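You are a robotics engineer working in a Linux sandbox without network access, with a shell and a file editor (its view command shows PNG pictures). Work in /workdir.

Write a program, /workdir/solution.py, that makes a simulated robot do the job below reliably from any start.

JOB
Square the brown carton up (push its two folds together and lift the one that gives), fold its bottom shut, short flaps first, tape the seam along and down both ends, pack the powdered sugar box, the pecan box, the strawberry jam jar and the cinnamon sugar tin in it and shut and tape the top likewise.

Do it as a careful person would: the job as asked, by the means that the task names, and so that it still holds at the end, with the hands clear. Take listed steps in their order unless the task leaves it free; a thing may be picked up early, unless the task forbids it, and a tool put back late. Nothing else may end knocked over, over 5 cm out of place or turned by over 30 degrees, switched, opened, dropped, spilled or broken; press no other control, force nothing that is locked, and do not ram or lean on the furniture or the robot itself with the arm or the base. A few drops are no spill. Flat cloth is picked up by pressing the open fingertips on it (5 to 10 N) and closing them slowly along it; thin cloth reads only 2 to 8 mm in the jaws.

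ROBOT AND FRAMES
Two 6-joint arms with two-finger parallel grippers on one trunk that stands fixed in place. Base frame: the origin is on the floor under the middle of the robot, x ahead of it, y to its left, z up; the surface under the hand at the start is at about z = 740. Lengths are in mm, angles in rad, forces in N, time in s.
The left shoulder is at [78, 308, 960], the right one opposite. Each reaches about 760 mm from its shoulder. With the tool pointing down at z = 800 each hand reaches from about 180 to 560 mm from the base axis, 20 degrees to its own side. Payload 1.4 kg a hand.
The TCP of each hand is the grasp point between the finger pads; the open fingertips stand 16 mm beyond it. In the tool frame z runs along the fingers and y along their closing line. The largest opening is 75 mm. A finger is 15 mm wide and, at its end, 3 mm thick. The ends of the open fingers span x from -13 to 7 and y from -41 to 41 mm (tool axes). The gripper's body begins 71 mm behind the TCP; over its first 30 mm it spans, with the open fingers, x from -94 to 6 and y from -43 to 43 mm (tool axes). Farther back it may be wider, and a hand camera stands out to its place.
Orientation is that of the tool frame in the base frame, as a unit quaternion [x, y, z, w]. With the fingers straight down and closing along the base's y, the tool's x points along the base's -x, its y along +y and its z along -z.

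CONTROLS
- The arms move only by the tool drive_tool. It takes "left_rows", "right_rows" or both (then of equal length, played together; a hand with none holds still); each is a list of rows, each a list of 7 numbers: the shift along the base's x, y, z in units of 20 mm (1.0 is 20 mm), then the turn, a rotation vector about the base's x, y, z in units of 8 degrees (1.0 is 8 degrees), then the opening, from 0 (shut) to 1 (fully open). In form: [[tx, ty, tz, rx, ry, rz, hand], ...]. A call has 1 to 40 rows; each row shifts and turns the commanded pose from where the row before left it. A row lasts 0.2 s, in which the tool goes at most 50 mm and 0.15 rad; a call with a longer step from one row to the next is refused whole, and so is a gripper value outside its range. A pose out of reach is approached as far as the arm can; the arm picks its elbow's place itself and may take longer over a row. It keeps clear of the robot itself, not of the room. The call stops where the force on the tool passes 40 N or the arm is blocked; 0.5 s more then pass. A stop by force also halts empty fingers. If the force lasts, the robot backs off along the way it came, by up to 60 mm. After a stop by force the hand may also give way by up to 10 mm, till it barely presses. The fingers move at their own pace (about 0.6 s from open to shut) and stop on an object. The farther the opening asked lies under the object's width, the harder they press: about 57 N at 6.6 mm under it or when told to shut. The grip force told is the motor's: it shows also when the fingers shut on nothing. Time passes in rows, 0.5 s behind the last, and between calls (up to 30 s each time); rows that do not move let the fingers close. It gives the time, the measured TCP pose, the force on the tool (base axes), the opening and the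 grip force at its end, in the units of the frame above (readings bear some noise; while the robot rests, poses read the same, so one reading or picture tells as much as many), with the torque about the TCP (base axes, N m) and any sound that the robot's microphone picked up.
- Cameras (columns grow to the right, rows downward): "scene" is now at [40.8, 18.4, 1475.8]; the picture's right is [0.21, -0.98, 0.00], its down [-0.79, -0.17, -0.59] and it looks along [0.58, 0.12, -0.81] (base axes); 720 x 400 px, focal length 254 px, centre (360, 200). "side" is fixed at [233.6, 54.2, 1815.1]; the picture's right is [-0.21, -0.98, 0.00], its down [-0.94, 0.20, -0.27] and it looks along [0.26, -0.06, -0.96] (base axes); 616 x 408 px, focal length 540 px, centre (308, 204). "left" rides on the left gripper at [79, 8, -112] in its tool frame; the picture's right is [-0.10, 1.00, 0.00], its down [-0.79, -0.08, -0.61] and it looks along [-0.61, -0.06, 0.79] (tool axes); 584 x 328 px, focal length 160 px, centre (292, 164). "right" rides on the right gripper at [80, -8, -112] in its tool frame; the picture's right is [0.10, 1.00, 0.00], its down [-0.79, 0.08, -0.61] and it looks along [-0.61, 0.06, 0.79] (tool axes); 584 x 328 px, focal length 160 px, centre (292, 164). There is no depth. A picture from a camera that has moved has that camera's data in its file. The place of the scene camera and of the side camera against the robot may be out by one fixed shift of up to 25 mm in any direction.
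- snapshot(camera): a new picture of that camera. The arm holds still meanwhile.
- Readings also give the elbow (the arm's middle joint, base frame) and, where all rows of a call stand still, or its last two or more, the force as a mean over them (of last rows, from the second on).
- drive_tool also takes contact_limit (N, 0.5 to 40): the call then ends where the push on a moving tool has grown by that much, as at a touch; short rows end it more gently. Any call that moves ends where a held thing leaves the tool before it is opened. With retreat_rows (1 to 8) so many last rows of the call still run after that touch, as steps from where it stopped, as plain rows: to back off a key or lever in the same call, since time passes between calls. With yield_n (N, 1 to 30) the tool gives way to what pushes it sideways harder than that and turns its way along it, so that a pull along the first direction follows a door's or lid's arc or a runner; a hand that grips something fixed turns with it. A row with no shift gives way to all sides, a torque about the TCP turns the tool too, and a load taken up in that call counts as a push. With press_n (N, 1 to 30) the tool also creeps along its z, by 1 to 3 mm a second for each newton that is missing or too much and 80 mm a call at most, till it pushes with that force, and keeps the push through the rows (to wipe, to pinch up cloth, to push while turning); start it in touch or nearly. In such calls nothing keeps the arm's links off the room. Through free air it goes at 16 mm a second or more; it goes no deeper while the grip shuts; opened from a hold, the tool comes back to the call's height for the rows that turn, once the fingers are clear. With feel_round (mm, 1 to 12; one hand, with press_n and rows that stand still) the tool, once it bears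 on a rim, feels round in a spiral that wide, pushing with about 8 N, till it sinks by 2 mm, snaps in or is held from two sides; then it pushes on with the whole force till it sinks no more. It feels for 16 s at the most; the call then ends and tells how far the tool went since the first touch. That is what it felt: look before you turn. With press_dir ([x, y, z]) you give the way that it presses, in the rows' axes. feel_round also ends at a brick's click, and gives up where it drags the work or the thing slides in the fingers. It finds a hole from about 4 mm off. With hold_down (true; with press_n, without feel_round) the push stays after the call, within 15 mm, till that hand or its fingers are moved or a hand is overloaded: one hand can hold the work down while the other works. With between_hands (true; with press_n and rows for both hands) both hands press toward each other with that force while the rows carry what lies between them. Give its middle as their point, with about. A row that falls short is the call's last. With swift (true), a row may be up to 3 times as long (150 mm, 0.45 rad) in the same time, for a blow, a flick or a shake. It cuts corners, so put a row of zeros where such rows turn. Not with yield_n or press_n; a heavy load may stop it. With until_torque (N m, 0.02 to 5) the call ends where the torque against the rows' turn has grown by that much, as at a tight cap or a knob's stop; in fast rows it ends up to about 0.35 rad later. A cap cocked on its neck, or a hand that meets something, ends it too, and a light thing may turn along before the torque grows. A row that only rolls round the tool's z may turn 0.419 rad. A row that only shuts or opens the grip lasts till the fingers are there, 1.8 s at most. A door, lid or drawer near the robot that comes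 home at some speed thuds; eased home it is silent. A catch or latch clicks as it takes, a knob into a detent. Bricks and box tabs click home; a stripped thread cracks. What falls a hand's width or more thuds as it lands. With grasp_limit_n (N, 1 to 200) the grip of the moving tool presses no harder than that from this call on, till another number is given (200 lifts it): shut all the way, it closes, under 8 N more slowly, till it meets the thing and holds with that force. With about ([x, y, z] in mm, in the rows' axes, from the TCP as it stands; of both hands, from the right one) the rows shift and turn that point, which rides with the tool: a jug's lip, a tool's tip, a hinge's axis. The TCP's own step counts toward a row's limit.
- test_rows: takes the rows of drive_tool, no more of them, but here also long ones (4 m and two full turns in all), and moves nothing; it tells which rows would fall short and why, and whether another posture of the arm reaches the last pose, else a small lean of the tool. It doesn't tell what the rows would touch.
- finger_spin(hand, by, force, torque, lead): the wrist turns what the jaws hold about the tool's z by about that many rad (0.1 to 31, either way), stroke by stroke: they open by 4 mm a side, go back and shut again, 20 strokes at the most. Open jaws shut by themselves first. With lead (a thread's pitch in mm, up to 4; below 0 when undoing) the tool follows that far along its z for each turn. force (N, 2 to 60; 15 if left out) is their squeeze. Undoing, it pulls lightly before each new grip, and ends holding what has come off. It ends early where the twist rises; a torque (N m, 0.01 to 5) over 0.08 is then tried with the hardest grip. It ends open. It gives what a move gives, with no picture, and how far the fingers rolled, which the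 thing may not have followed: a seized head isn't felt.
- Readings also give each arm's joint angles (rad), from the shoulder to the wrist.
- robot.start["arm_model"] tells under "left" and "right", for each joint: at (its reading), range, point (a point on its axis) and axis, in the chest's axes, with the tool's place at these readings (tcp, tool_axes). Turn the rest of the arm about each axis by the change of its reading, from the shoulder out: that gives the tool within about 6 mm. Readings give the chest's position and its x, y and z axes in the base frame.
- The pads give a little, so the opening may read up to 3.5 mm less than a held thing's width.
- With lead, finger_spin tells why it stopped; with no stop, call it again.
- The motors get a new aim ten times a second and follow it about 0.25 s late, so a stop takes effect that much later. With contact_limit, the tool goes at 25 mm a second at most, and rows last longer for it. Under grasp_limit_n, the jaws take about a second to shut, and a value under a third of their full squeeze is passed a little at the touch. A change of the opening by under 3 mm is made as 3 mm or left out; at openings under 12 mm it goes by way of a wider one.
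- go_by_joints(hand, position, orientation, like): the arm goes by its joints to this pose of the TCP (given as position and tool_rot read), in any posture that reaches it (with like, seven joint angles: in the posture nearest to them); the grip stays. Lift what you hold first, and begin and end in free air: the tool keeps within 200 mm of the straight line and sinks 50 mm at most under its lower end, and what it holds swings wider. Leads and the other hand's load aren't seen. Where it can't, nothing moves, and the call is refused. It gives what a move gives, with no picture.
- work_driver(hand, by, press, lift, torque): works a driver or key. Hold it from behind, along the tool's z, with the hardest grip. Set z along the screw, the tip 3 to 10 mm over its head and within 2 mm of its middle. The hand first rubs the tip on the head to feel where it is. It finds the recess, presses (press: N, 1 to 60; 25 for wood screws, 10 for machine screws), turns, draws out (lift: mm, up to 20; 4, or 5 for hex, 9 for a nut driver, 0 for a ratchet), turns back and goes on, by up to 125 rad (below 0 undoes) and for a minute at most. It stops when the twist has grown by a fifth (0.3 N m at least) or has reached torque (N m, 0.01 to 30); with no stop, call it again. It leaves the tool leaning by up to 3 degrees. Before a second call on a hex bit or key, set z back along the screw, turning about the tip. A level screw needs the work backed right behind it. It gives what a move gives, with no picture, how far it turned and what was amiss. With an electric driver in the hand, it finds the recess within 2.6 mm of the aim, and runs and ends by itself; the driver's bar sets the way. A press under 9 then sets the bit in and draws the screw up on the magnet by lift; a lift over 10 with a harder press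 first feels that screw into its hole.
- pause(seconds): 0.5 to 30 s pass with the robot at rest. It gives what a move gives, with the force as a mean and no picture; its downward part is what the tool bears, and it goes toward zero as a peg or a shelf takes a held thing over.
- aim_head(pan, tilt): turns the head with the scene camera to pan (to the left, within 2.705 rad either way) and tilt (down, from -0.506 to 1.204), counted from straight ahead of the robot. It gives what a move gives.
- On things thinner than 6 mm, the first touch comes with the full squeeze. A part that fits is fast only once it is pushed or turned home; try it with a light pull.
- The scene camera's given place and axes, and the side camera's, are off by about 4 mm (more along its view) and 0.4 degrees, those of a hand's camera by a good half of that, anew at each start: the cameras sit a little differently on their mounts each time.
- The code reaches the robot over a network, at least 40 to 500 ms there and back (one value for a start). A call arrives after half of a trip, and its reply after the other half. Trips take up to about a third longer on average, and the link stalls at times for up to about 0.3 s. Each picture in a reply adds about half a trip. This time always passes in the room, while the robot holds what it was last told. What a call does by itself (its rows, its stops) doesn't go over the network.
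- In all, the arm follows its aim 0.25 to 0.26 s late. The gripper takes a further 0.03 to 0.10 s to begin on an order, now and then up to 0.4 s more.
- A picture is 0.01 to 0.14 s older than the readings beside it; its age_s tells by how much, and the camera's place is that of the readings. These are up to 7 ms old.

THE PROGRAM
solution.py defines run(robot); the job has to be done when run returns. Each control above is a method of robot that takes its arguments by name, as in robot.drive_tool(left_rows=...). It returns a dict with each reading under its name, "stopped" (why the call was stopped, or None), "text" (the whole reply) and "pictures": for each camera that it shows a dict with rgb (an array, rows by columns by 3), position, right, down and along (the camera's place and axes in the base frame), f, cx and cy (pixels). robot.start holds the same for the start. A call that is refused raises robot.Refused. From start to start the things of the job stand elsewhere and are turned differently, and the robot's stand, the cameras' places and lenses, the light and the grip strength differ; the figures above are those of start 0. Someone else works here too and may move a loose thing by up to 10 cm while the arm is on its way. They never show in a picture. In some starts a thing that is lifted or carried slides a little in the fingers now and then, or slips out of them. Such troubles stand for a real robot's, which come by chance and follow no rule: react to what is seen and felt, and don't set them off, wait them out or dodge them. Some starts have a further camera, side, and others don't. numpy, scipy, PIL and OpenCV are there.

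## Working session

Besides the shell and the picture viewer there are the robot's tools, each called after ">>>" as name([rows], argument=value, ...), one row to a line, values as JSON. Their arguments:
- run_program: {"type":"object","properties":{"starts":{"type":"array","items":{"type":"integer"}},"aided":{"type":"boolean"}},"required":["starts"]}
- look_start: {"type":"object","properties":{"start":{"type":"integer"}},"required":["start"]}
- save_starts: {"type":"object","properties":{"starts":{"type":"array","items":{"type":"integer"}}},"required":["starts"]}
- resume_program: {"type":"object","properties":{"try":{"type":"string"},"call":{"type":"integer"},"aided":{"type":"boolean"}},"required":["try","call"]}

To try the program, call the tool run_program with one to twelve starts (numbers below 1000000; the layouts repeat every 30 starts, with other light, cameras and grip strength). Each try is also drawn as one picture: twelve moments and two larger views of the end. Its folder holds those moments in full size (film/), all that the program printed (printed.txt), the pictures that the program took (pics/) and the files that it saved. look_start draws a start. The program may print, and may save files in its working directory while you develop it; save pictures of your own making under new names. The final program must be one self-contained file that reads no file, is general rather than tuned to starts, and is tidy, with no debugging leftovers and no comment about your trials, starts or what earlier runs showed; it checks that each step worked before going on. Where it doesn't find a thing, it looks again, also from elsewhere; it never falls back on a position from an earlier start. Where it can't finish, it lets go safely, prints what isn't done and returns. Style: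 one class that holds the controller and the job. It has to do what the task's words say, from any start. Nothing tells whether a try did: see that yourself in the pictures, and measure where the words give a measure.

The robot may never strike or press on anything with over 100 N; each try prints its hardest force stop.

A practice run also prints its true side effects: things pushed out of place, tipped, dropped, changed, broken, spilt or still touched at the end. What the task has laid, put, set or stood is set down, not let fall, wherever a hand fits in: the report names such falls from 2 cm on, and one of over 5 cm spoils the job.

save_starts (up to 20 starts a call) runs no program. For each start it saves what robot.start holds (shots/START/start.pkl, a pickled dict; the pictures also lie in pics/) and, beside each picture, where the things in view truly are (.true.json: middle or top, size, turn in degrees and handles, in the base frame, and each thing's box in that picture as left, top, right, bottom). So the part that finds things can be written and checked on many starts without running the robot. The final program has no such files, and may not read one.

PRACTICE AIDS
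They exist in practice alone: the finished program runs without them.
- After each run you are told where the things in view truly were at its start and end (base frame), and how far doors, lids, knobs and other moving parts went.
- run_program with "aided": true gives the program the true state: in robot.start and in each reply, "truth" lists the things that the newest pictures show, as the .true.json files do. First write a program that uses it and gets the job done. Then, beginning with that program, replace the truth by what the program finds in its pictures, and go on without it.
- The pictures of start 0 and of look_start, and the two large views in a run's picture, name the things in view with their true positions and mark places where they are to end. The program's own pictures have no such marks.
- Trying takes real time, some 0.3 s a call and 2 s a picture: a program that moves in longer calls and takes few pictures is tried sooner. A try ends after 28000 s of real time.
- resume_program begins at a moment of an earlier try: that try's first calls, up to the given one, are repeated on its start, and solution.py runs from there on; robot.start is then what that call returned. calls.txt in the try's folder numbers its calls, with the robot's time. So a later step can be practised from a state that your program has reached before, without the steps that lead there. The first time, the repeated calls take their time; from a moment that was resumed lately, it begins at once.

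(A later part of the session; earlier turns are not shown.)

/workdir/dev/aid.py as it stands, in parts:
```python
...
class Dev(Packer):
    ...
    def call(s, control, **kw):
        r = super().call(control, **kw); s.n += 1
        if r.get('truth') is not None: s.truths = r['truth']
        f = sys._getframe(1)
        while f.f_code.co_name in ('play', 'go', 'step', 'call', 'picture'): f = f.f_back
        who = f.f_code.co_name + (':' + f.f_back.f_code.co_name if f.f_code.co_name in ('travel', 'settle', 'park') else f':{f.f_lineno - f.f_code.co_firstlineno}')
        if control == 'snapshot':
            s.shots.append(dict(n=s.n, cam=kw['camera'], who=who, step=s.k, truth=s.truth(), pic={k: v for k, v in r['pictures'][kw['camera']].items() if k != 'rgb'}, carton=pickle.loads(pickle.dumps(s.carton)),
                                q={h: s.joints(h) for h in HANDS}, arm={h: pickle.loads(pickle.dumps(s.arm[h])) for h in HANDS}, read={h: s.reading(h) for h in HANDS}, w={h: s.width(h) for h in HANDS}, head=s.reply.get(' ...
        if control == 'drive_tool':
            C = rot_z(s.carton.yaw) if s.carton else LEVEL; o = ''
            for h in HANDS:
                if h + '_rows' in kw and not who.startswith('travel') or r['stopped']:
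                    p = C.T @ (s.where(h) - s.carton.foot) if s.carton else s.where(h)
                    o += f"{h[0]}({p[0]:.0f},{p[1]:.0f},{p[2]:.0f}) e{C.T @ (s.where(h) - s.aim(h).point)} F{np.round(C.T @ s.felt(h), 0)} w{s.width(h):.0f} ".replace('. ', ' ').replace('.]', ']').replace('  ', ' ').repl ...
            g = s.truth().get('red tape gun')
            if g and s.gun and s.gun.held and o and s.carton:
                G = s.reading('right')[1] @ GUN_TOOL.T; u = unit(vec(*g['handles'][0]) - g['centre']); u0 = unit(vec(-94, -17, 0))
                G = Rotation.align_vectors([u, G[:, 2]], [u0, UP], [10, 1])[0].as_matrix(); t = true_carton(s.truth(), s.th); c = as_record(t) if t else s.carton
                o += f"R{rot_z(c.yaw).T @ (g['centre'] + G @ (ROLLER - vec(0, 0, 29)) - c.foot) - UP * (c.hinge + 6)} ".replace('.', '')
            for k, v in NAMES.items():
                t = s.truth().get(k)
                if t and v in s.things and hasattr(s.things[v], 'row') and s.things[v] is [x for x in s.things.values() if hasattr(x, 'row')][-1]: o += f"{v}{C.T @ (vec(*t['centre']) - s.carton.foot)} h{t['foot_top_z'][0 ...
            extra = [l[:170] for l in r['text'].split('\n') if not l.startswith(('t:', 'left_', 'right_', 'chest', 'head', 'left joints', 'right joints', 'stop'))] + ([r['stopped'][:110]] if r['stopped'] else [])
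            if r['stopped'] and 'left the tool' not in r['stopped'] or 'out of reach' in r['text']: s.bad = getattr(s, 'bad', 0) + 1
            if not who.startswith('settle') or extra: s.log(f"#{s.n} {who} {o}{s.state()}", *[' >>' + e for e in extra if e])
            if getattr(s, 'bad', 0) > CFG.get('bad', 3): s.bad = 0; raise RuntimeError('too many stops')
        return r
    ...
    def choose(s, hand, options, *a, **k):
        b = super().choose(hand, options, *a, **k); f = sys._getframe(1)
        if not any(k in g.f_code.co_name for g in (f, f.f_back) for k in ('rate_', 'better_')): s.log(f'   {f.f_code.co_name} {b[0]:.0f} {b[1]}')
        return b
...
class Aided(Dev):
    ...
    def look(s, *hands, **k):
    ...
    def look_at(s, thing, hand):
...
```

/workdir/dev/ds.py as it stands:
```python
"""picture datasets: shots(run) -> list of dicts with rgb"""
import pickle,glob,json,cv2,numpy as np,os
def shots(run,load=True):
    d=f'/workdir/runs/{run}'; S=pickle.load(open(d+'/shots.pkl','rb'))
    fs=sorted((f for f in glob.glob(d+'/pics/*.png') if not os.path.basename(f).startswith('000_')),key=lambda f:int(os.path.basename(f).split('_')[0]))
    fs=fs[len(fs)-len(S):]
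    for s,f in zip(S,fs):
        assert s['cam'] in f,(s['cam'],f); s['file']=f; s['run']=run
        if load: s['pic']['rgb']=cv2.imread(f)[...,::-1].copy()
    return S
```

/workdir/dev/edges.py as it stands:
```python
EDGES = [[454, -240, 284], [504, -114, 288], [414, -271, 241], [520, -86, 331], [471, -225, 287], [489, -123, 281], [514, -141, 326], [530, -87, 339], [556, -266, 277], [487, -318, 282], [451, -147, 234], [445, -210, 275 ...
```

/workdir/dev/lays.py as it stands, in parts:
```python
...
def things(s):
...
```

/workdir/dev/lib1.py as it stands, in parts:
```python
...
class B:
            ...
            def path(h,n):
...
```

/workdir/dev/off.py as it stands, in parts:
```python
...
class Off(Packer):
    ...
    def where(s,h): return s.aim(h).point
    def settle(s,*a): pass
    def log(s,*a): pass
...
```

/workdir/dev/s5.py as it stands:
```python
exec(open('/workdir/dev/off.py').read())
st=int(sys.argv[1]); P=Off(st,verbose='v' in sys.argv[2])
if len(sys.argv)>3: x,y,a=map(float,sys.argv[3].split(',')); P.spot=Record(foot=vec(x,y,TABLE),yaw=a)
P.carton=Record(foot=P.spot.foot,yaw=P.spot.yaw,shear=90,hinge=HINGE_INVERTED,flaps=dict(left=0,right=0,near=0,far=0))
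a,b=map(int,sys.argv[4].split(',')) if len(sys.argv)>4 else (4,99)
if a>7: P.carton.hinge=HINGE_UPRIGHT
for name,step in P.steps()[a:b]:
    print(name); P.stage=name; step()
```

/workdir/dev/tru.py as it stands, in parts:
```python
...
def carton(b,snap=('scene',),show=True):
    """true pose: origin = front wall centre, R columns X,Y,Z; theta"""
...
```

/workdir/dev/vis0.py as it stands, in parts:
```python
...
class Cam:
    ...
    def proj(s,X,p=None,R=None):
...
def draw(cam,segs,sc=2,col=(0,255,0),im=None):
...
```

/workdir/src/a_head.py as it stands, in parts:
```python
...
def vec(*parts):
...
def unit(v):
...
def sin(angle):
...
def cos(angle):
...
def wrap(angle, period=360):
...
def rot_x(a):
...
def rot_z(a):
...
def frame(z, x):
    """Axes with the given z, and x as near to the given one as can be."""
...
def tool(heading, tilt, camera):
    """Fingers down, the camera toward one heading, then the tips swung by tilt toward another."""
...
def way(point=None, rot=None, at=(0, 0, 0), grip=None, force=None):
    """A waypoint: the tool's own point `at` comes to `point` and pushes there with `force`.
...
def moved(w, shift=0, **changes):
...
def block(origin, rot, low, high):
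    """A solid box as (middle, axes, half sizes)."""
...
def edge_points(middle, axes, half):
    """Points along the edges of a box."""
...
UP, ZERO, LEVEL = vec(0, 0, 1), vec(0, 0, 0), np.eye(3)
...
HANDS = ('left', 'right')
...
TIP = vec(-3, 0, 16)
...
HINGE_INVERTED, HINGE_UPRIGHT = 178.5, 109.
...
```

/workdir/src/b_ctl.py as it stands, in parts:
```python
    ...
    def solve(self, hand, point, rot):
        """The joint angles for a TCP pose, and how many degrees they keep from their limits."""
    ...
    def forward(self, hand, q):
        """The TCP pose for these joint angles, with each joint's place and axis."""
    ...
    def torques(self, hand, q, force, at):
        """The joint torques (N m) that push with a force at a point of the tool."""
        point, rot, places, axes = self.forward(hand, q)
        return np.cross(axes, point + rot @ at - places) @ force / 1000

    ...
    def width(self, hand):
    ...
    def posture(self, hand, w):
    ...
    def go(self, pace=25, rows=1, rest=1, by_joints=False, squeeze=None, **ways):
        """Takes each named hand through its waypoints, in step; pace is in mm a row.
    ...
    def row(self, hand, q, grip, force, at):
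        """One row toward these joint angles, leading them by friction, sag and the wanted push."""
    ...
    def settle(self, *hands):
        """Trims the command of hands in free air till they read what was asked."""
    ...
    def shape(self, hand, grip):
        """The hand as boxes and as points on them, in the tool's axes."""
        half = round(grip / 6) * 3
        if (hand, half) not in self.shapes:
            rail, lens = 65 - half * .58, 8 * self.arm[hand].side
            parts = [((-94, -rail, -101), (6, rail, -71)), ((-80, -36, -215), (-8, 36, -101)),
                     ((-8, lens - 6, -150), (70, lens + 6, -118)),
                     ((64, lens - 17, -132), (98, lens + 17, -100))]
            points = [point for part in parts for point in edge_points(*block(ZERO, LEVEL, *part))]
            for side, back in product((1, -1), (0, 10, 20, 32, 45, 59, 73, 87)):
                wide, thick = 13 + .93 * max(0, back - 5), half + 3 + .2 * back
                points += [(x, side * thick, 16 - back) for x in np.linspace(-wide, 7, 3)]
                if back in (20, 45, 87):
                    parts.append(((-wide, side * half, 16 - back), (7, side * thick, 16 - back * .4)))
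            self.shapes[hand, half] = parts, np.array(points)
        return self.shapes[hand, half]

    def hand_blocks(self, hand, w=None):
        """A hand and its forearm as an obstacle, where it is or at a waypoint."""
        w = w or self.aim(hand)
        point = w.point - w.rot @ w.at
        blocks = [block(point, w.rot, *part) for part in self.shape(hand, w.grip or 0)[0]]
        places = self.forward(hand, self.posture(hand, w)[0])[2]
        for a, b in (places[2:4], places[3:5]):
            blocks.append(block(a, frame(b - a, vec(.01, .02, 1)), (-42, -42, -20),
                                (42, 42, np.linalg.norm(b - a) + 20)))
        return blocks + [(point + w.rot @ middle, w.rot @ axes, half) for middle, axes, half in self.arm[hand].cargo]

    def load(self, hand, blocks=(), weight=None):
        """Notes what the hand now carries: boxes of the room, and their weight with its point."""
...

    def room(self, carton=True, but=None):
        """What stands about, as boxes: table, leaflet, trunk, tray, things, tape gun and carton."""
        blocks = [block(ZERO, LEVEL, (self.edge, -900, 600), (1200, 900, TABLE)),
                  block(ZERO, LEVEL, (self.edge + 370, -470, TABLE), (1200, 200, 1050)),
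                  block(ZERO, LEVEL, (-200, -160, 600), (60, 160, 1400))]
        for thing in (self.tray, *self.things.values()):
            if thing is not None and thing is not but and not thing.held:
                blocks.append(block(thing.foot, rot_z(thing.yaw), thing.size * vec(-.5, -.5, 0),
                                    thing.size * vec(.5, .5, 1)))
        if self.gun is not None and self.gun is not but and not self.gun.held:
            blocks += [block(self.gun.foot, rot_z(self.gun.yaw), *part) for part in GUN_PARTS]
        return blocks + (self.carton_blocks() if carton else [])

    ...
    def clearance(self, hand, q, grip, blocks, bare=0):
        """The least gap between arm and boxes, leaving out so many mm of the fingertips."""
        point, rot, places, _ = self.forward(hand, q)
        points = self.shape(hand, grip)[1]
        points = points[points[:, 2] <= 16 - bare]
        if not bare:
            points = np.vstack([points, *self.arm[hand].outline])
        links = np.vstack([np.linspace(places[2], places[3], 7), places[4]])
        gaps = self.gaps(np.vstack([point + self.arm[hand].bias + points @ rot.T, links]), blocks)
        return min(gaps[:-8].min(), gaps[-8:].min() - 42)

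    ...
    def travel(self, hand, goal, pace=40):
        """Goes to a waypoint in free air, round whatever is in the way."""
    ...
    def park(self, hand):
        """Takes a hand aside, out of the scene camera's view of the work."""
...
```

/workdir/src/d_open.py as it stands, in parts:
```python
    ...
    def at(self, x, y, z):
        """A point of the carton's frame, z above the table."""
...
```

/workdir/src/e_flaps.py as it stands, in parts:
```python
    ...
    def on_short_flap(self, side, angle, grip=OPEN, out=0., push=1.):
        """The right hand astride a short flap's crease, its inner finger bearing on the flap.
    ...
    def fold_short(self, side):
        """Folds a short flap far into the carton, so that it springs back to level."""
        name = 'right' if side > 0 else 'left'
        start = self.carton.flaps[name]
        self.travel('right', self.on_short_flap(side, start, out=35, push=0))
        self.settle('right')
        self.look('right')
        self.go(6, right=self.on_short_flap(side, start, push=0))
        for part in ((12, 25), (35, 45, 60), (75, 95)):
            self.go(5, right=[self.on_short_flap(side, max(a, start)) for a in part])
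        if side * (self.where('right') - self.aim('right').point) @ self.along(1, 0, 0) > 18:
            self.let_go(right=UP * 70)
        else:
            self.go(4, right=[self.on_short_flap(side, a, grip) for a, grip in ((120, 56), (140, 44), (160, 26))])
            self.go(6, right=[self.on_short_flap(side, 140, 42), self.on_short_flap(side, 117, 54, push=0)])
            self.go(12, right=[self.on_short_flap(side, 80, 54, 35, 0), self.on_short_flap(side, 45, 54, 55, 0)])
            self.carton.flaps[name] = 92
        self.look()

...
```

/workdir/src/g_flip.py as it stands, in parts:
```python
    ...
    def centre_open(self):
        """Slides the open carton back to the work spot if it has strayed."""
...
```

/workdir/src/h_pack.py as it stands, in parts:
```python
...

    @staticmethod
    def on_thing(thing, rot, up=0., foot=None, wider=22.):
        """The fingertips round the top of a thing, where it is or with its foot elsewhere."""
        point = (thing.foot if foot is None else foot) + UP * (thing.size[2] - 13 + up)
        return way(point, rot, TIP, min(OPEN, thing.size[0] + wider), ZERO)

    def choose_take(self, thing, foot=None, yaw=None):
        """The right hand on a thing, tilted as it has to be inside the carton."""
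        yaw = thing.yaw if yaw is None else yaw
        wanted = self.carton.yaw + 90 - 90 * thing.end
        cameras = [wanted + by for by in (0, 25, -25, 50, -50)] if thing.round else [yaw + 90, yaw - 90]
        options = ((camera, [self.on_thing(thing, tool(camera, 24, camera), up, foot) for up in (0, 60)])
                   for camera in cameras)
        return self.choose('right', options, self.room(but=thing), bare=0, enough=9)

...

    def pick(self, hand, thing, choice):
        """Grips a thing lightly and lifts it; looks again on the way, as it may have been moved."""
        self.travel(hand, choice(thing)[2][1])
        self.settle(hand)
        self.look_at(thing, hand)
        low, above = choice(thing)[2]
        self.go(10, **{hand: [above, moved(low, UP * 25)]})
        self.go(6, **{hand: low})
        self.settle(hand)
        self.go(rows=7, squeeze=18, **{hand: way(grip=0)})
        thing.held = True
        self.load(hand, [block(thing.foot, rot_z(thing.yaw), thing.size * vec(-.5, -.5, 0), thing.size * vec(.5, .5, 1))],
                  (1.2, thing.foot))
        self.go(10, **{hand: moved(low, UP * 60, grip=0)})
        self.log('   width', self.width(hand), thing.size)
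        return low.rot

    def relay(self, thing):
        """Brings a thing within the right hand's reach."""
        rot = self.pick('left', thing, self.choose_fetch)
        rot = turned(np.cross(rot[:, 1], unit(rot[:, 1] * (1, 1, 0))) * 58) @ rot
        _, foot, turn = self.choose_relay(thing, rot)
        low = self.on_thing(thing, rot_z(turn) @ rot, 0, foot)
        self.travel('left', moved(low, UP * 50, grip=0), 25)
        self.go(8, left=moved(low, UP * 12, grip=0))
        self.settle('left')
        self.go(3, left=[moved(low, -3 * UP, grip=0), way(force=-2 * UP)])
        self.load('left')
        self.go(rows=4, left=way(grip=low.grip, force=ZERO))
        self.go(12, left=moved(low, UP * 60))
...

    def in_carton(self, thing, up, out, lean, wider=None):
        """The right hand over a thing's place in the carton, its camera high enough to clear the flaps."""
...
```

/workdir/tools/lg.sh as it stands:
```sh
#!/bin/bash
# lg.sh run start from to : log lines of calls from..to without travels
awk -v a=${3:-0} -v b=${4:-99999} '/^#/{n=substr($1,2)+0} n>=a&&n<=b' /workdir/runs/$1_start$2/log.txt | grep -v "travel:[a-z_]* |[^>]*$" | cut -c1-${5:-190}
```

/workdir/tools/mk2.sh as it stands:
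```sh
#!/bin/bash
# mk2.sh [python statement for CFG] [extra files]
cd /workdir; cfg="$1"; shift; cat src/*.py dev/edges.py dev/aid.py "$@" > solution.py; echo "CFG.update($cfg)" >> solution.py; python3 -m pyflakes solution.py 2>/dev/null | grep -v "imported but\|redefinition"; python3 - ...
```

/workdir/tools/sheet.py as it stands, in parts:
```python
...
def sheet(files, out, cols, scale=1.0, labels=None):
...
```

```bash
cd /workdir; cat > dev/x5.py <<'E'
exec(open('/workdir/dev/off.py').read()); V=vec
exec(open('/workdir/dev/vis0.py').read())
import ds; sys.path.insert(0,'tools'); from sheet import sheet
P=Off(0); S=[s for r in ('087_start0','085_start0','079_start0') for s in ds.shots(r,False) if s['cam']=='scene']
def cyl(a,b,r,n=14):
    F=frame(b-a,vec(.1,.2,.97)); ring=[F@vec(r*cos(t),r*sin(t),0) for t in np.linspace(0,360,n+1)]
    return [(e+p,e+q) for e in (a,b) for p,q in zip(ring,ring[1:])]
C=[]
for s in S:
    for h in HANDS:
        p,R,pl,ax=P.forward(h,s['q'][h]); cam=Cam({**s['pic'],'rgb':None}); v=unit(pl[4]-cam.p); uv=cam.proj(pl[4])
        if 80<uv[0]<640 and 70<uv[1]<330: C.append((abs(v@ax[4])+.3*abs(v@R[:,2])+np.linalg.norm(pl[4]-cam.p)/1500,h,s))
C.sort(key=lambda c:c[0]); ims=[]; seen=[]
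for c,h,s in C:
    p,R,pl,ax=P.forward(h,s['q'][h])
    if any(np.linalg.norm(pl[4]-q)<45 for q in seen): continue
    seen.append(pl[4]); cam=Cam({**s['pic'],'rgb':cv2.imread(s['file'])[...,::-1].copy()})
    cam.rgb=np.uint8(255*(cam.rgb/255.)**.6)
    segs=cyl(pl[4]+ax[4]*35,pl[4]+ax[4]*90,29)+cyl(pl[4]-R[:,2]*20,pl[4]+R[:,2]*65,29)
    im=draw(cam,segs,4); u=np.int32(cam.proj(pl[4])*4); ims.append(im[max(0,u[1]-230):u[1]+230,max(0,u[0]-240):u[0]+240]); print(h,s['file'],round(c,2))
    if len(ims)==6: break
sheet(ims,'view/a.png',3,1,['']*6)
E
python3 dev/x5.py
```

```text
right /workdir/runs/085_start0/pics/290_scene.png 0.52
right /workdir/runs/085_start0/pics/175_scene.png 0.61
right /workdir/runs/085_start0/pics/269_scene.png 0.68
left /workdir/runs/085_start0/pics/242_scene.png 0.74
right /workdir/runs/085_start0/pics/242_scene.png 0.75
right /workdir/runs/085_start0/pics/187_scene.png 0.77
```

View /workdir/view/a.png

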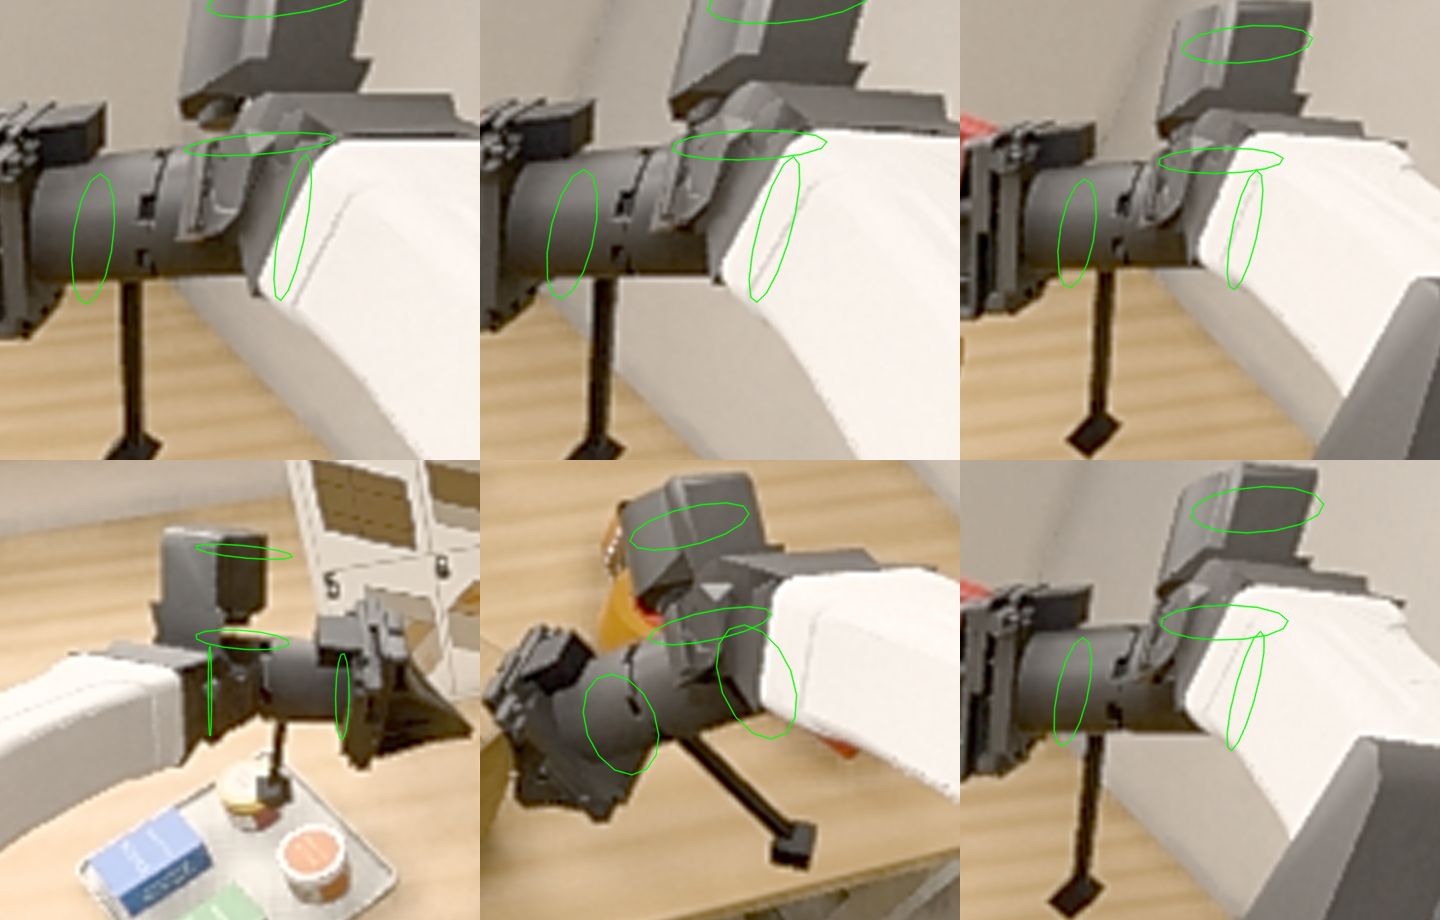

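```bash
cd /workdir; cat > dev/s7.py <<'E'
exec(open('/workdir/dev/off.py').read())
from scipy.optimize import minimize
P=Off(0)
def ring(c,ax,r): F=frame(ax,vec(.1,.2,.97)); return [c+F@vec(r*cos(t),r*sin(t),0) for t in range(0,360,20)]
cam=frame(vec(-.61,.06,.79),vec(.79,-.08,.61))
H=dict(body=edge_points(*block(ZERO,LEVEL,(-94,-47,-101),(6,47,-71))),cam=edge_points(*block(vec(80,-8,-112),cam,(-11,-11,-22),(11,11,0))),
  wrist=np.array([p for z in range(-190,-100,10) for p in ring(vec(-44,0,z),UP,30)]),
  fing=np.array([(x,s*(31+3+.1*b),16-b) for s in (1,-1) for b in (0,30,60) for x in (-13-.9*b,7)]))
def plates():
    return [block(ZERO,LEVEL,(-104,g*70,0),(104,g*150,181)) for g in (1,-1)]+[block(ZERO,LEVEL,(g*100,-150,0),(g*200,150,181)) for g in (1,-1)]
def plates():
    return [block(ZERO,LEVEL,(-104,g*70,0),(104,g*74,181)) for g in (1,-1)]+[block(ZERO,LEVEL,(g*100,-74,0),(g*104,74,181)) for g in (1,-1)]
B=[block(ZERO,LEVEL,(-404,g*70,0),(404,g*400,181)) for g in (1,-1)]+[block(ZERO,LEVEL,(g*100,-400,0),(g*400,400,181)) for g in (1,-1)]
def gaps(v,end,y,z,half):
    t,l,psi,x=v; c=90-90*end; C=rot_z(P.carton.yaw)
    R=rot_x(l)@rot_z(psi)@tool(c,t,c); tip=vec(end*x,y,z); p=tip-R@TIP
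    q,m=P.solve('right',P.carton.foot+C@p,C@R); _,_,pl,ax=P.forward('right',q); w=(pl[4]-P.carton.foot)@C; a=ax[4]@C
    g={k:P.gaps(p+pts@R.T,B).min() for k,pts in H.items()}
    g['motor']=P.gaps(np.array([r for d in (38,52,66,80,95) for r in ring(w+a*d,a,32)]),B).min(); g['ik']=m*2; g['item']=100-x-half
    return g
for yaw in (-61,-79):
  P.carton=Record(foot=vec(435,-225,740),yaw=yaw,hinge=109)
  for y,z,half in ((33,46,40),(40,46,40),(-18,55,27),(-10,46,40),(0,46,40)):
    for end in (1,-1):
        best=max(((-r.fun,r.x) for r in (minimize(lambda v:-min(gaps(v,end,y,z,half).values()),x0,method='Nelder-Mead',options=dict(initial_simplex=np.vstack([x0,x0+np.eye(4)*5]),maxfev=250)) for x0 in (vec(18,y/3,0,43),vec(10,y/3,5,25),vec(24,y/3+4,-5,50)))),key=lambda b:b[0])
        print(yaw,'y',y,'z',z,'end',end,round(best[0]),'t,l,psi,x',best[1],{k:round(v) for k,v in gaps(best[1],end,y,z,half).items()})
E
python3 dev/s7.py
```

```text
-61 y 33 z 46 end 1 6 t,l,psi,x [11. 23.  5. 21.] {'body': 6, 'cam': 6, 'wrist': 6, 'fing': 6, 'motor': 35, 'ik': 26, 'item': 39}
-61 y 33 z 46 end -1 6 t,l,psi,x [13. 23. -6. 25.] {'body': 6, 'cam': 7, 'wrist': 6, 'fing': 6, 'motor': 6, 'ik': 90, 'item': 35}
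-61 y 40 z 46 end 1 0 t,l,psi,x [ 9. 28.  5. 15.] {'body': 3, 'cam': 4, 'wrist': 0, 'fing': 0, 'motor': 34, 'ik': 27, 'item': 45}
-61 y 40 z 46 end -1 0 t,l,psi,x [11. 28. -6. 22.] {'body': 6, 'cam': 1, 'wrist': 0, 'fing': 0, 'motor': 9, 'ik': 83, 'item': 38}
-61 y -18 z 55 end 1 10 t,l,psi,x [11. -3. -1. 29.] {'body': 10, 'cam': 10, 'wrist': 30, 'fing': 16, 'motor': 10, 'ik': 35, 'item': 44}
-61 y -18 z 55 end -1 8 t,l,psi,x [ 9. -2.  0. 43.] {'body': 8, 'cam': 8, 'wrist': 26, 'fing': 14, 'motor': 8, 'ik': 77, 'item': 30}
-61 y -10 z 46 end 1 10 t,l,psi,x [11.  1.  0. 21.] {'body': 10, 'cam': 10, 'wrist': 23, 'fing': 18, 'motor': 10, 'ik': 35, 'item': 39}
-61 y -10 z 46 end -1 7 t,l,psi,x [ 7.  3.  4. 15.] {'body': 7, 'cam': 7, 'wrist': 26, 'fing': 17, 'motor': 7, 'ik': 77, 'item': 45}
-61 y 0 z 46 end 1 11 t,l,psi,x [12.  4.  0. 25.] {'body': 11, 'cam': 11, 'wrist': 22, 'fing': 26, 'motor': 11, 'ik': 36, 'item': 35}
-61 y 0 z 46 end -1 9 t,l,psi,x [10.  8.  3. 20.] {'body': 9, 'cam': 9, 'wrist': 25, 'fing': 22, 'motor': 9, 'ik': 79, 'item': 40}
-79 y 33 z 46 end 1 6 t,l,psi,x [11. 23.  5. 21.] {'body': 6, 'cam': 6, 'wrist': 6, 'fing': 6, 'motor': 22, 'ik': 64, 'item': 39}
-79 y 33 z 46 end -1 6 t,l,psi,x [13. 23. -6. 27.] {'body': 7, 'cam': 7, 'wrist': 6, 'fing': 6, 'motor': 19, 'ik': 61, 'item': 33}
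-79 y 40 z 46 end 1 0 t,l,psi,x [ 9. 28.  5. 15.] {'body': 3, 'cam': 4, 'wrist': 0, 'fing': 0, 'motor': 21, 'ik': 63, 'item': 45}
-79 y 40 z 46 end -1 0 t,l,psi,x [13. 27. -7. 32.] {'body': 12, 'cam': 0, 'wrist': 0, 'fing': 0, 'motor': 23, 'ik': 57, 'item': 28}
-79 y -18 z 55 end 1 9 t,l,psi,x [11. -2. -1. 64.] {'body': 9, 'cam': 9, 'wrist': 28, 'fing': 15, 'motor': 9, 'ik': 61, 'item': 9}
-79 y -18 z 55 end -1 9 t,l,psi,x [10. -3.  0. 58.] {'body': 9, 'cam': 9, 'wrist': 28, 'fing': 15, 'motor': 9, 'ik': 61, 'item': 15}
-79 y -10 z 46 end 1 9 t,l,psi,x [ 8.  2. -1. 17.] {'body': 9, 'cam': 9, 'wrist': 25, 'fing': 18, 'motor': 9, 'ik': 74, 'item': 43}
-79 y -10 z 46 end -1 8 t,l,psi,x [ 9.  2. -0. 17.] {'body': 8, 'cam': 10, 'wrist': 24, 'fing': 18, 'motor': 8, 'ik': 72, 'item': 43}
-79 y 0 z 46 end 1 10 t,l,psi,x [11.  6.  0. 23.] {'body': 10, 'cam': 10, 'wrist': 23, 'fing': 24, 'motor': 10, 'ik': 74, 'item': 37}
-79 y 0 z 46 end -1 10 t,l,psi,x [11.  6.  0. 22.] {'body': 10, 'cam': 10, 'wrist': 23, 'fing': 24, 'motor': 10, 'ik': 72, 'item': 38}
```

```bash
cd /workdir; python3 - <<'E'
import re
p='src/b_ctl.py'; s=open(p).read()
s=s.replace("""((-80, -36, -215), (-8, 36, -101)),
                     ((-8, lens - 6, -150), (70, lens + 6, -118)),
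                     ((64, lens - 17, -132), (98, lens + 17, -100))]""","""((-77, -33, -200), (-11, 33, -101)),
                     ((-11, lens - 6, -140), (70, lens + 6, -118)),
                     ((70, lens - 14, -136), (103, lens + 14, -103))]""")
s=s.replace("""        places = self.forward(hand, self.posture(hand, w)[0])[2]
        for a, b in (places[2:4], places[3:5]):""","""        places, axes = self.forward(hand, self.posture(hand, w)[0])[2:]
        for a, b in (places[2:4], places[3:5], (places[4] + axes[4] * 45, places[4] + axes[4] * 78)):""")
s=s.replace("""        point, rot, places, _ = self.forward(hand, q)
        points = self.shape(hand, grip)[1]""","""        point, rot, places, axes = self.forward(hand, q)
        points = self.shape(hand, grip)[1]""")
s=s.replace("""        links = np.vstack([np.linspace(places[2], places[3], 7), places[4]])
        gaps = self.gaps(np.vstack([point + self.arm[hand].bias + points @ rot.T, links]), blocks)
        return min(gaps[:-8].min(), gaps[-8:].min() - 42)""","""        links = np.vstack([np.linspace(places[2], places[3], 7), places[4] + axes[4] * 62])
        gaps = self.gaps(np.vstack([point + self.arm[hand].bias + points @ rot.T, links]), blocks)
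        return min(gaps[:-8].min(), gaps[-8:].min() - 42)""")
open(p,'w').write(s)
p='src/h_pack.py'; s=open(p).read()
s=s.replace("thing.size[2] - 13 + up","thing.size[2] - 11 + up")
s=s.replace("tool(camera, 24, camera), up, foot)","tool(camera, 14, camera), up, foot)")
a=s.index("    def pick("); b=s.index("    def relay(")
s=s[:a]+'''    def near_thing(self, hand, thing, choice):
        """Comes down over a thing in two stages; tells the grasp, or nothing if the thing was moved."""
        low, above = choice(thing)[2]
        self.travel(hand, above)
        for up, slack in ((60, 30), (22, 12)):
            self.go(8, **{hand: moved(low, UP * up)})
            self.settle(hand)
            foot, yaw = thing.foot, thing.yaw
            self.look_at(thing, hand)
            turn = 0 if thing.round else wrap(thing.yaw - yaw, 180)
            if np.linalg.norm(thing.foot - foot) > slack or abs(turn) > slack:
                self.go(10, **{hand: moved(low, UP * 60)})
                return None
            low = self.on_thing(thing, rot_z(turn) @ low.rot)
        return low

    def holds(self, hand, thing):
        return abs(self.width(hand) + 1.5 - thing.size[0]) < 6

    def pick(self, hand, thing, choice):
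        """Grips a thing lightly and lifts it; tells the hand's axes in the grasp."""
        low = self.near_thing(hand, thing, choice)
        if low is None:
            return None
        self.go(6, **{hand: [moved(low, UP * 20), low]})
        self.settle(hand)
        self.go(rows=7, squeeze=20, **{hand: way(grip=0)})
        if self.holds(hand, thing):
            thing.held = True
            self.load(hand, [self.thing_block(thing)], (1.2, thing.foot))
            self.go(10, **{hand: moved(low, UP * 60, grip=0)})
            return low.rot
        self.go(rows=4, **{hand: way(grip=low.grip)})
        self.go(10, **{hand: moved(low, UP * 60)})
        return None

'''+s[b:]
a=s.index("    def in_carton("); 
s=s[:a]+'''    def in_carton(self, thing, high, share, grip=0.):
        """The right fingertips over a thing's place in the carton, gone this share of the way to its row.

        Only the gripper's body enters the carton: its camera and its wrist stay above the flaps.
        """
        x, y, lean, tilt = (34, -27, -6, 11) if thing.round else (47, 36, 15, 16)
        camera = 90 - 90 * thing.end
        rot = rot_x(lean * share + np.interp(high, (140, 235), (0, 12))) @ tool(camera, tilt, camera)
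        return way(self.at(x * thing.end, y * share, high), rot_z(self.carton.yaw) @ rot, TIP, grip)

    def pack_thing(self, thing):
        if self.choose_take(thing)[0] < 6:
            self.relay(thing)
        self.pick('right', thing, self.choose_take)
        self.travel('right', self.in_carton(thing, 235, 0), 25)
        self.go(8, right=self.in_carton(thing, 190, 0))
        self.settle('right')
        self.look('right')
        low, loose = 55 if thing.round else 46, thing.size[0] + 11
        self.go(7, right=[self.in_carton(thing, *stop) for stop in ((180, 0), (115, 0), (85, 1))])
        self.go(4, right=self.in_carton(thing, low + 12, 1))
        self.go(4, right=self.in_carton(thing, low, 1))
        self.look('right')
        self.load('right')
        self.go(rows=4, right=self.in_carton(thing, low, .9, loose))
        self.go(7, right=[self.in_carton(thing, *stop, loose) for stop in ((70, .85), (110, 0), (215, 0))])
        self.look('right')

    def pack(self):
        self.centre_open()
        for name, end in (('sugar', -1), ('pecan', 1), ('tin', 1), ('jar', -1)):
            thing = self.things[name]
            thing.end, thing.round, thing.row = end, name in ('tin', 'jar'), 0
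            self.current = name
            self.pack_thing(thing)
        self.park('right')
        self.look()
        self.centre_open()
'''
open(p,'w').write(s)
p='src/b_ctl.py'; s=open(p).read()
s=s.replace("""                blocks.append(block(thing.foot, rot_z(thing.yaw), thing.size * vec(-.5, -.5, 0),
                                    thing.size * vec(.5, .5, 1)))
""","""                blocks.append(self.thing_block(thing))
""")
s=s.replace("""    def room(self, carton=True""","""    @staticmethod
    def thing_block(thing):
        return block(thing.foot, rot_z(thing.yaw), thing.size * vec(-.5, -.5, 0), thing.size * vec(.5, .5, 1))

    def room(self, carton=True""")
open(p,'w').write(s)
p='src/e_flaps.py'; s=open(p).read()
s=s.replace("""            self.go(4, right=[self.on_short_flap(side, a, grip) for a, grip in ((120, 56), (140, 44), (160, 26))])
""","""            farthest = (160, 26) if self.carton.hinge == HINGE_INVERTED else (152, 33)
            self.go(4, right=[self.on_short_flap(side, *stop) for stop in ((120, 56), (140, 44), farthest)])
""")
open(p,'w').write(s)
p='dev/aid.py'; s=open(p).read()
s=s.replace("""if t and v in s.things and hasattr(s.things[v], 'row') and s.things[v] is [x for x in s.things.values() if hasattr(x, 'row')][-1]:""","""if t and v == getattr(s, 'current', None) and s.k == 8:""")
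s=s.replace("""if not any(k in g.f_code.co_name for g in (f, f.f_back) for k in ('rate_', 'better_'))""","""if not any(k in g.f_code.co_name for g in (f, f.f_back) for k in ('rate_', 'better_', 'choose_relay'))""")
open(p,'w').write(s)
E
python3 dev/s5.py 0 q 435,-225,-61 8,12 2>&1 | tail -50; tools/mk2.sh "stop=9,pics=True"
```

```text
pack the things
Traceback (most recent call last):
  File "/workdir/dev/s5.py", line 8, in <module>
    print(name); P.stage=name; step()
                               ~~~~^^
  File "<string>", line 1195, in pack
  File "<string>", line 1173, in pack_thing
  File "<string>", line 1148, in relay
TypeError: 'NoneType' object is not subscriptable
```

```bash
cd /workdir; sed -i 's/    def settle(s,\*a): pass/    def settle(s,*a): pass\n    def holds(s,*a): return True/' dev/off.py; python3 dev/s5.py 0 q 435,-225,-61 8,12 2>&1 | tail -50
```

```text
pack the things
   pick:11 n6 l ik 39 room3 1;
   pack_thing:9 n19 r ik 27 carton -0;
   pack_thing:10 n7 r ik 58 carton -0;
   pack_thing:11 n4 r ik 59 carton -5;
   pack_thing:14 n4 r ik 59 carton -5;
   pack_thing:15 n26 r ik 25 carton -0;
   pick:11 n6 l ik 19 room3 1;
   near_thing:3T n13 r ik 3 carton 29;
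   near_thing:5 n1 r ik 3 carton 86;
   pick:11 n6 r ik 3 table 59;
   pack_thing:4T n25 r ik 4 carton 22;
   pack_thing:9 n19 r ik 24 carton -0;
   pack_thing:10 n7 r ik 25 carton -0;
   pack_thing:11 n4 r ik 25 carton -0;
   pack_thing:14 n4 r ik 25 carton -0;
   pack_thing:15 n26 r ik 23 carton 3;
   pick:11 n6 l ik 23 room3 1;
   pack_thing:9 n18 r ik 24 carton -1;
   pack_thing:10 n5 r ik 24 carton -1;
   pack_thing:11 n4 r ik 24 carton -1;
   pack_thing:14 n4 r ik 24 carton -2;
   pack_thing:15 n25 r ik 23 carton -1;
   pick:7 n7 l ik 27 room1 4;
   pick:11 n6 l ik 22 room1 -2;
   pack_thing:9 n18 r ik 29 carton -1;
   pack_thing:10 n5 r ik 41 carton -1;
   pack_thing:11 n4 r ik 46 carton -1;
   pack_thing:14 n4 r ik 49 carton -1;
   pack_thing:15 n25 r ik 27 carton 2;
fold the short top flaps
fold the long top flaps
   roll_long:9 n26 l ik 12 carton 1;
   fold_longs:6T n15 r ik 54 carton 6;
   leave_long:1 n4 l ik 13 carton 1;
   leave_long:2 n6 l ik -1 carton 10;
   roll_long:4T n11 l ik 2 carton 18;
   roll_long:9 n25 l ik 17 carton 6;
   leave_long:1 n4 l ik 17 carton 1;
tape the top
   between:1 n21 l ik 36 carton -2; r ik 30 carton 1;
   let_go:4 n9 l ik 54 carton 24; r ik 43 carton 3;
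   between:1 n28 l ik 30 carton 5; r ik 23 carton 2;
   let_go:4 n9 l ik 42 carton 24; r ik 36 carton 4;
```

>>> resume_program(try="087_start0", call=286, aided=true)

```text
start 0: the program ran to its end; ended at 942 s after 220 calls; force stops 0; side effects: strawberry jam jar was let fall 2 cm into its place; cinnamon sugar tin was let fall 2 cm into its place; picture: runs/088_start0/film.png
truly, at the start (base frame, mm): brown carton middle [454.0, -240.0, 742.0], turned -102.0 degrees; powdered sugar box middle [575.0, 171.0, 762.0], turned -152.0 degrees; brown carton inside top [405.0, -230.0, 813.0], turned -102.0 degrees; pecan box middle [491.0, 125.0, 760.0], turned -152.0 degrees; strawberry jam jar middle [622.0, 85.0, 766.0], turned -152.0 degrees; cinnamon sugar tin middle [538.0, 39.0, 764.0], turned -152.0 degrees; brown carton front bottom flap middle [364.0, -221.0, 742.0], turned to 0.0 degrees (shut 90.0, open 0.0); brown carton left bottom flap middle [374.0, -193.0, 748.0], turned to 0.0 degrees (shut 90.0, open 0.0); brown carton back bottom flap middle [335.0, -358.0, 751.0], turned to 0.0 degrees (shut 90.0, open 0.0); brown carton left wall middle [460.0, -211.0, 748.0], turned to 2.0 degrees (shut 90.0, open 0.0); brown carton back wall middle [424.0, -377.0, 751.0], turned to 178.0 degrees (shut 90.0, open 0.0); brown carton left top flap middle [545.0, -229.0, 748.0], turned to 0.0 degrees (shut 90.0, open 0.0); brown carton front top flap middle [543.0, -260.0, 742.0], turned to 0.0 degrees (shut 90.0, open 0.0); yellow napkin middle [486.0, 499.0, 764.0], its own corners [[453.0, 529.0, 741.0], [474.0, 381.0, 745.0], [515.0, 525.0, 799.0], [494.0, 623.0, 729.0]], 22% lying open; brown carton back top flap middle [514.0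, -396.0, 751.0], turned to 0.0 degrees (shut 90.0, open 0.0); red tape gun middle [509.0, -581.0, 769.0], turned 13.0 degrees
truly, at the end (base frame, mm): brown carton middle [381.0, -252.0, 797.0], turned 118.0 degrees; powdered sugar box middle [453.0, -166.0, 765.0], turned 25.0 degrees; brown carton inside top [444.0, -217.0, 748.0], turned 118.0 degrees; pecan box middle [504.0, -245.0, 764.0], turned -150.0 degrees; strawberry jam jar middle [403.0, -193.0, 769.0], turned 169.0 degrees; cinnamon sugar tin middle [433.0, -244.0, 766.0], turned -180.0 degrees; brown carton front top flap middle [380.0, -252.0, 889.0], turned to -0.5 degrees (shut 90.0, open 0.0); brown carton left top flap middle [491.0, -304.0, 885.0], turned to 0.0 degrees (shut 90.0, open 0.0); brown carton left wall middle [491.0, -304.0, 798.0], turned to 87.2 degrees (shut 90.0, open 0.0); yellow napkin middle [486.0, 499.0, 764.0], its own corners [[453.0, 529.0, 741.0], [474.0, 381.0, 745.0], [515.0, 525.0, 799.0], [494.0, 623.0, 729.0]], 22% lying open; red tape gun middle [502.0, -574.0, 769.0], turned 23.0 degrees; brown carton left bottom flap middle [473.0, -273.0, 746.0], turned to 89.7 degrees (shut 90.0, open 0.0); brown carton front bottom flap middle [413.0, -235.0, 742.0], turned to 89.8 degrees (shut 90.0, open 0.0); brown carton back top flap middle [504.0, -177.0, 889.0], turned to -0.7 degrees (shut 90.0, open 0.0); brown carton right top flap middle [393.0, -125.0, 885.0], turned to -0.6 degrees (shut 90.0, open 0.0); brown carton back wall middle [504.0, -177.0, 798.0], turned to 92.8 degrees (shut 90.0, open 0.0)
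truly, parts that move: brown carton front bottom flap turns from 90 (shut) to 0 (open) degrees: 0 at the start, 0 to 90 on the way, 89.8 at the end; brown carton left bottom flap turns from 90 (shut) to 0 (open) degrees: 0 at the start, 0 to 89.7 on the way, 89.7 at the end; brown carton back bottom flap turns from 90 (shut) to 0 (open) degrees: 0 at the start, 0 to 89.9 on the way, 89.8 at the end; brown carton left wall turns from 90 (shut) to 0 (open) degrees: 2 at the start, 2 to 87.2 on the way, 87.2 at the end; brown carton back wall turns from 90 (shut) to 0 (open) degrees: 178 at the start, 92.8 to 178 on the way, 92.8 at the end; brown carton left top flap turns from 90 (shut) to 0 (open) degrees: 0 at the start, 0 to 0 on the way, 0 at the end; brown carton front top flap turns from 90 (shut) to 0 (open) degrees: 0 at the start, -0.5 to 0.9 on the way, -0.5 at the end; brown carton back top flap turns from 90 (shut) to 0 (open) degrees: 0 at the start, -0.7 to 0.7 on the way, -0.7 at the end
8@286 end@506 real 181s | c 443,-214,58 yaw -62 th 93 fB=90 lB=90
```

```bash
cd /workdir; tools/lg.sh 088 0 300 600 230 | grep "pack_thing\|>>" | sed 's/[blrf]B=\(9[01]\|8[89]\) *//g; s/pack_thing//; s/ yaw//' | cut -c1-150; ls runs/088_start0/pics | tail -4
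```

```text
#333 travel: sugar[-40  -3 234] h212,44 | c 440,-220,58 -64 th 93 
#334 :5 r(-47,-0,189) e[0 0 -1] F[0 -1 -1] w49 sugar[-38  -3 191] h170,41 | c 440,-220,58 -64 th 93 
#340 :9 r(-46,33,84) e[1 -3 -1] F[-1 0 -1] w49 sugar[-38  31  83] h60,47 | c 441,-220,58 -64 th 93 
#341 :10 r(-46,35,59) e[1 -1 1] F[-1 0 -1] w49 sugar[-38  33  59] h36,47 | c 442,-220,58 -63 th 93 
#342 :11 r(-46,36,46) e[1 0 0] F[-1 0 -1] w49 sugar[-38  33  47] h23,47 | c 442,-220,58 -63 th 93 
#345 :14 r(-47,30,46) e[0 -2 0] F[-1 0 -1] w61 sugar[-39  37  25] h7,36 | c 448,-218,58 -61 th 93 
#346 :15 r(-47,-2,213) e[0 -2 -2] F[0 0 1] w61 sugar[-39  37  25] h7,37 | c 448,-218,58 -61 th 93 
#388 travel: pecan[ 50  -1 226] h205,43 | c 448,-218,58 -61 th 93 
#389 :5 r(48,-1,190) e[1 -1 0] F[-1 0 1] w47 pecan[ 53  -1 178] h160,37 | c 448,-218,58 -61 th 93 
#392 :9 r(49,34,86) e[2 -1 1] F[-1 0 0] w47 pecan[54 36 74] h52,44 | c 448,-218,58 -61 th 93 
#393 :10 r(48,35,59) e[1 -1 1] F[0 0 0] w47 pecan[54 37 47] h25,45 | c 448,-217,58 -62 th 93 
#394 :11 r(48,36,47) e[1 0 1] F[0 0 0] w47 pecan[54 38 35] h13,44 | c 448,-217,58 -62 th 93 
#397 :14 r(46,30,44) e[-1 -3 -2] F[0 0 1] w59 pecan[54 41 23] h7,33 | c 451,-212,58 -64 th 93 
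#398 :15 r(47,-2,213) e[0 -2 -2] F[0 0 0] w59 pecan[54 41 23] h7,33 | c 451,-212,58 -64 th 93 
#433 travel: tin[ 27  -3 229] h201,56 | c 451,-212,58 -64 th 93 
#434 :5 r(34,-2,189) e[0 -2 -1] F[-1 -1 2] w54 tin[ 27  -2 185] h160,51 | c 451,-212,58 -64 th 93 
#440 :9 r(34,-24,85) e[0 3 0] F[0 -1 0] w54 tin[ 27 -24  83] h59,48 | c 450,-212,58 -64 th 93 
#441 :10 r(34,-25,68) e[0 2 1] F[0 0 0] w54 tin[ 27 -26  66] h42,47 | c 449,-212,58 -64 th 93 
#442 :11 r(34,-25,56) e[0 2 1] F[0 0 0] w54 tin[ 27 -26  54] h30,47 | c 449,-212,58 -64 th 93 
#445 :14 r(33,-24,54) e[-1 1 -1] F[0 0 -1] w66 tin[ 22 -27  26] h2,48 | c 444,-213,58 -62 th 93 
#446 :15 r(33,-2,213) e[-1 -2 -2] F[0 0 -1] w66 tin[ 22 -28  26] h3,47 | c 444,-213,58 -61 th 93 
#490 travel: jar[-38  -2 225] h196,58 | c 444,-213,58 -61 th 93 
#491 :5 r(-35,-1,187) e[-1 -1 -3] F[0 -1 1] w48 jar[-38  -2 181] h156,51 | c 444,-213,58 -61 th 93 
#496 :9 r(-34,-29,83) e[0 -1 -2] F[0 0 1] w48 jar[-39 -29  78] h53,50 | c 444,-213,58 -61 th 93 
#497 :10 r(-34,-27,65) e[0 0 -2] F[0 0 0] w48 jar[-39 -28  60] h35,51 | c 444,-213,58 -61 th 93 
#498 :11 r(-33,-25,56) e[1 2 1] F[0 -1 0] w48 jar[-38 -25  51] h26,50 | c 444,-213,58 -61 th 93 
#501 :14 r(-33,-23,55) e[1 2 0] F[0 -1 1] w61 jar[-38 -26  29] h7,45 | c 443,-214,58 -62 th 93 
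#502 :15 r(-35,-3,212) e[-1 -3 -3] F[0 -1 2] w61 jar[-38 -26  29] h7,44 | c 442,-214,58 -62 th 93 
556_scene.json
556_scene.png
558_scene.json
558_scene.png
```

```bash
cd /workdir; sed -i 's/(34, -27, -6, 11) if thing.round/(40, -25, -4, 12) if thing.round/; s/low, loose = 55 if thing.round else 46/low, loose = 48 if thing.round else 43/' src/h_pack.py
tools/mk2.sh "stop=12,pics=True"
```

```text
(no output)
```

>>> resume_program(try="088_start0", call=506, aided=true)

```text
start 0: the program ran to its end; ended at 1366 s after 240 calls; force stops 0; side effects: none; picture: runs/089_start0/film.png
truly, at the start (base frame, mm): brown carton middle [454.0, -240.0, 742.0], turned -102.0 degrees; powdered sugar box middle [575.0, 171.0, 762.0], turned -152.0 degrees; brown carton inside top [405.0, -230.0, 813.0], turned -102.0 degrees; pecan box middle [491.0, 125.0, 760.0], turned -152.0 degrees; strawberry jam jar middle [622.0, 85.0, 766.0], turned -152.0 degrees; cinnamon sugar tin middle [538.0, 39.0, 764.0], turned -152.0 degrees; brown carton front bottom flap middle [364.0, -221.0, 742.0], turned to 0.0 degrees (shut 90.0, open 0.0); brown carton left bottom flap middle [374.0, -193.0, 748.0], turned to 0.0 degrees (shut 90.0, open 0.0); brown carton back bottom flap middle [335.0, -358.0, 751.0], turned to 0.0 degrees (shut 90.0, open 0.0); brown carton left wall middle [460.0, -211.0, 748.0], turned to 2.0 degrees (shut 90.0, open 0.0); brown carton back wall middle [424.0, -377.0, 751.0], turned to 178.0 degrees (shut 90.0, open 0.0); brown carton left top flap middle [545.0, -229.0, 748.0], turned to 0.0 degrees (shut 90.0, open 0.0); brown carton front top flap middle [543.0, -260.0, 742.0], turned to 0.0 degrees (shut 90.0, open 0.0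); yellow napkin middle [486.0, 499.0, 764.0], its own corners [[453.0, 529.0, 741.0], [474.0, 381.0, 745.0], [515.0, 525.0, 799.0], [494.0, 623.0, 729.0]], 22% lying open; brown carton back top flap middle [514.0, -396.0, 751.0], turned to 0.0 degrees (shut 90.0, open 0.0); red tape gun middle [509.0, -581.0, 769.0], turned 13.0 degrees
truly, at the end (base frame, mm): brown carton middle [509.0, -180.0, 797.0], turned -66.0 degrees; powdered sugar box middle [430.0, -255.0, 765.0], turned -161.0 degrees; brown carton inside top [443.0, -210.0, 748.0], turned -66.0 degrees; pecan box middle [384.0, -170.0, 763.0], turned 22.0 degrees; strawberry jam jar middle [485.0, -234.0, 769.0], turned -19.0 degrees; cinnamon sugar tin middle [459.0, -186.0, 766.0], turned -4.0 degrees; brown carton left wall middle [402.0, -117.0, 797.0], turned to 89.5 degrees (shut 90.0, open 0.0); brown carton left top flap middle [417.0, -150.0, 849.0], turned to 89.7 degrees (shut 90.0, open 0.0); red tape gun middle [499.0, -572.0, 769.0], turned 25.0 degrees; brown carton left bottom flap middle [417.0, -150.0, 745.0], turned to 89.7 degrees (shut 90.0, open 0.0); brown carton front top flap middle [476.0, -195.0, 853.0], turned to 90.0 degrees (shut 90.0, open 0.0); brown carton back top flap middle [411.0, -225.0, 853.0], turned to 90.0 degrees (shut 90.0, open 0.0); brown carton back wall middle [378.0, -240.0, 797.0], turned to 90.5 degrees (shut 90.0, open 0.0); brown carton front bottom flap middle [476.0, -195.0, 742.0], turned to 90.0 degrees (shut 90.0, open 0.0); brown carton back bottom flap middle [411.0, -225.0, 742.0], turned to 90.0 degrees (shut 90.0, open 0.0); brown carton right top flap middle [470.0, -271.0, 849.0], turned to 89.7 degrees (shut 90.0, open 0.0)
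truly, parts that move: brown carton front bottom flap turns from 90 (shut) to 0 (open) degrees: 0 at the start, 0 to 90 on the way, 90 at the end; brown carton left bottom flap turns from 90 (shut) to 0 (open) degrees: 0 at the start, 0 to 89.7 on the way, 89.7 at the end; brown carton back bottom flap turns from 90 (shut) to 0 (open) degrees: 0 at the start, 0 to 90 on the way, 90 at the end; brown carton left wall turns from 90 (shut) to 0 (open) degrees: 2 at the start, 2 to 89.5 on the way, 89.5 at the end; brown carton back wall turns from 90 (shut) to 0 (open) degrees: 178 at the start, 90.5 to 178 on the way, 90.5 at the end; brown carton left top flap turns from 90 (shut) to 0 (open) degrees: 0 at the start, 0 to 149.2 on the way, 89.7 at the end; brown carton front top flap turns from 90 (shut) to 0 (open) degrees: 0 at the start, -2.4 to 90.4 on the way, 90 at the end; brown carton back top flap turns from 90 (shut) to 0 (open) degrees: 0 at the start, -0.7 to 90.4 on the way, 90 at the end
9@506 10@558 11@593 end@746 real 286s | c 444,-210,57 yaw -66 th 90 bB=90 fB=90 lB=90 bT=90 fT=90 lT=90 rT=90
```

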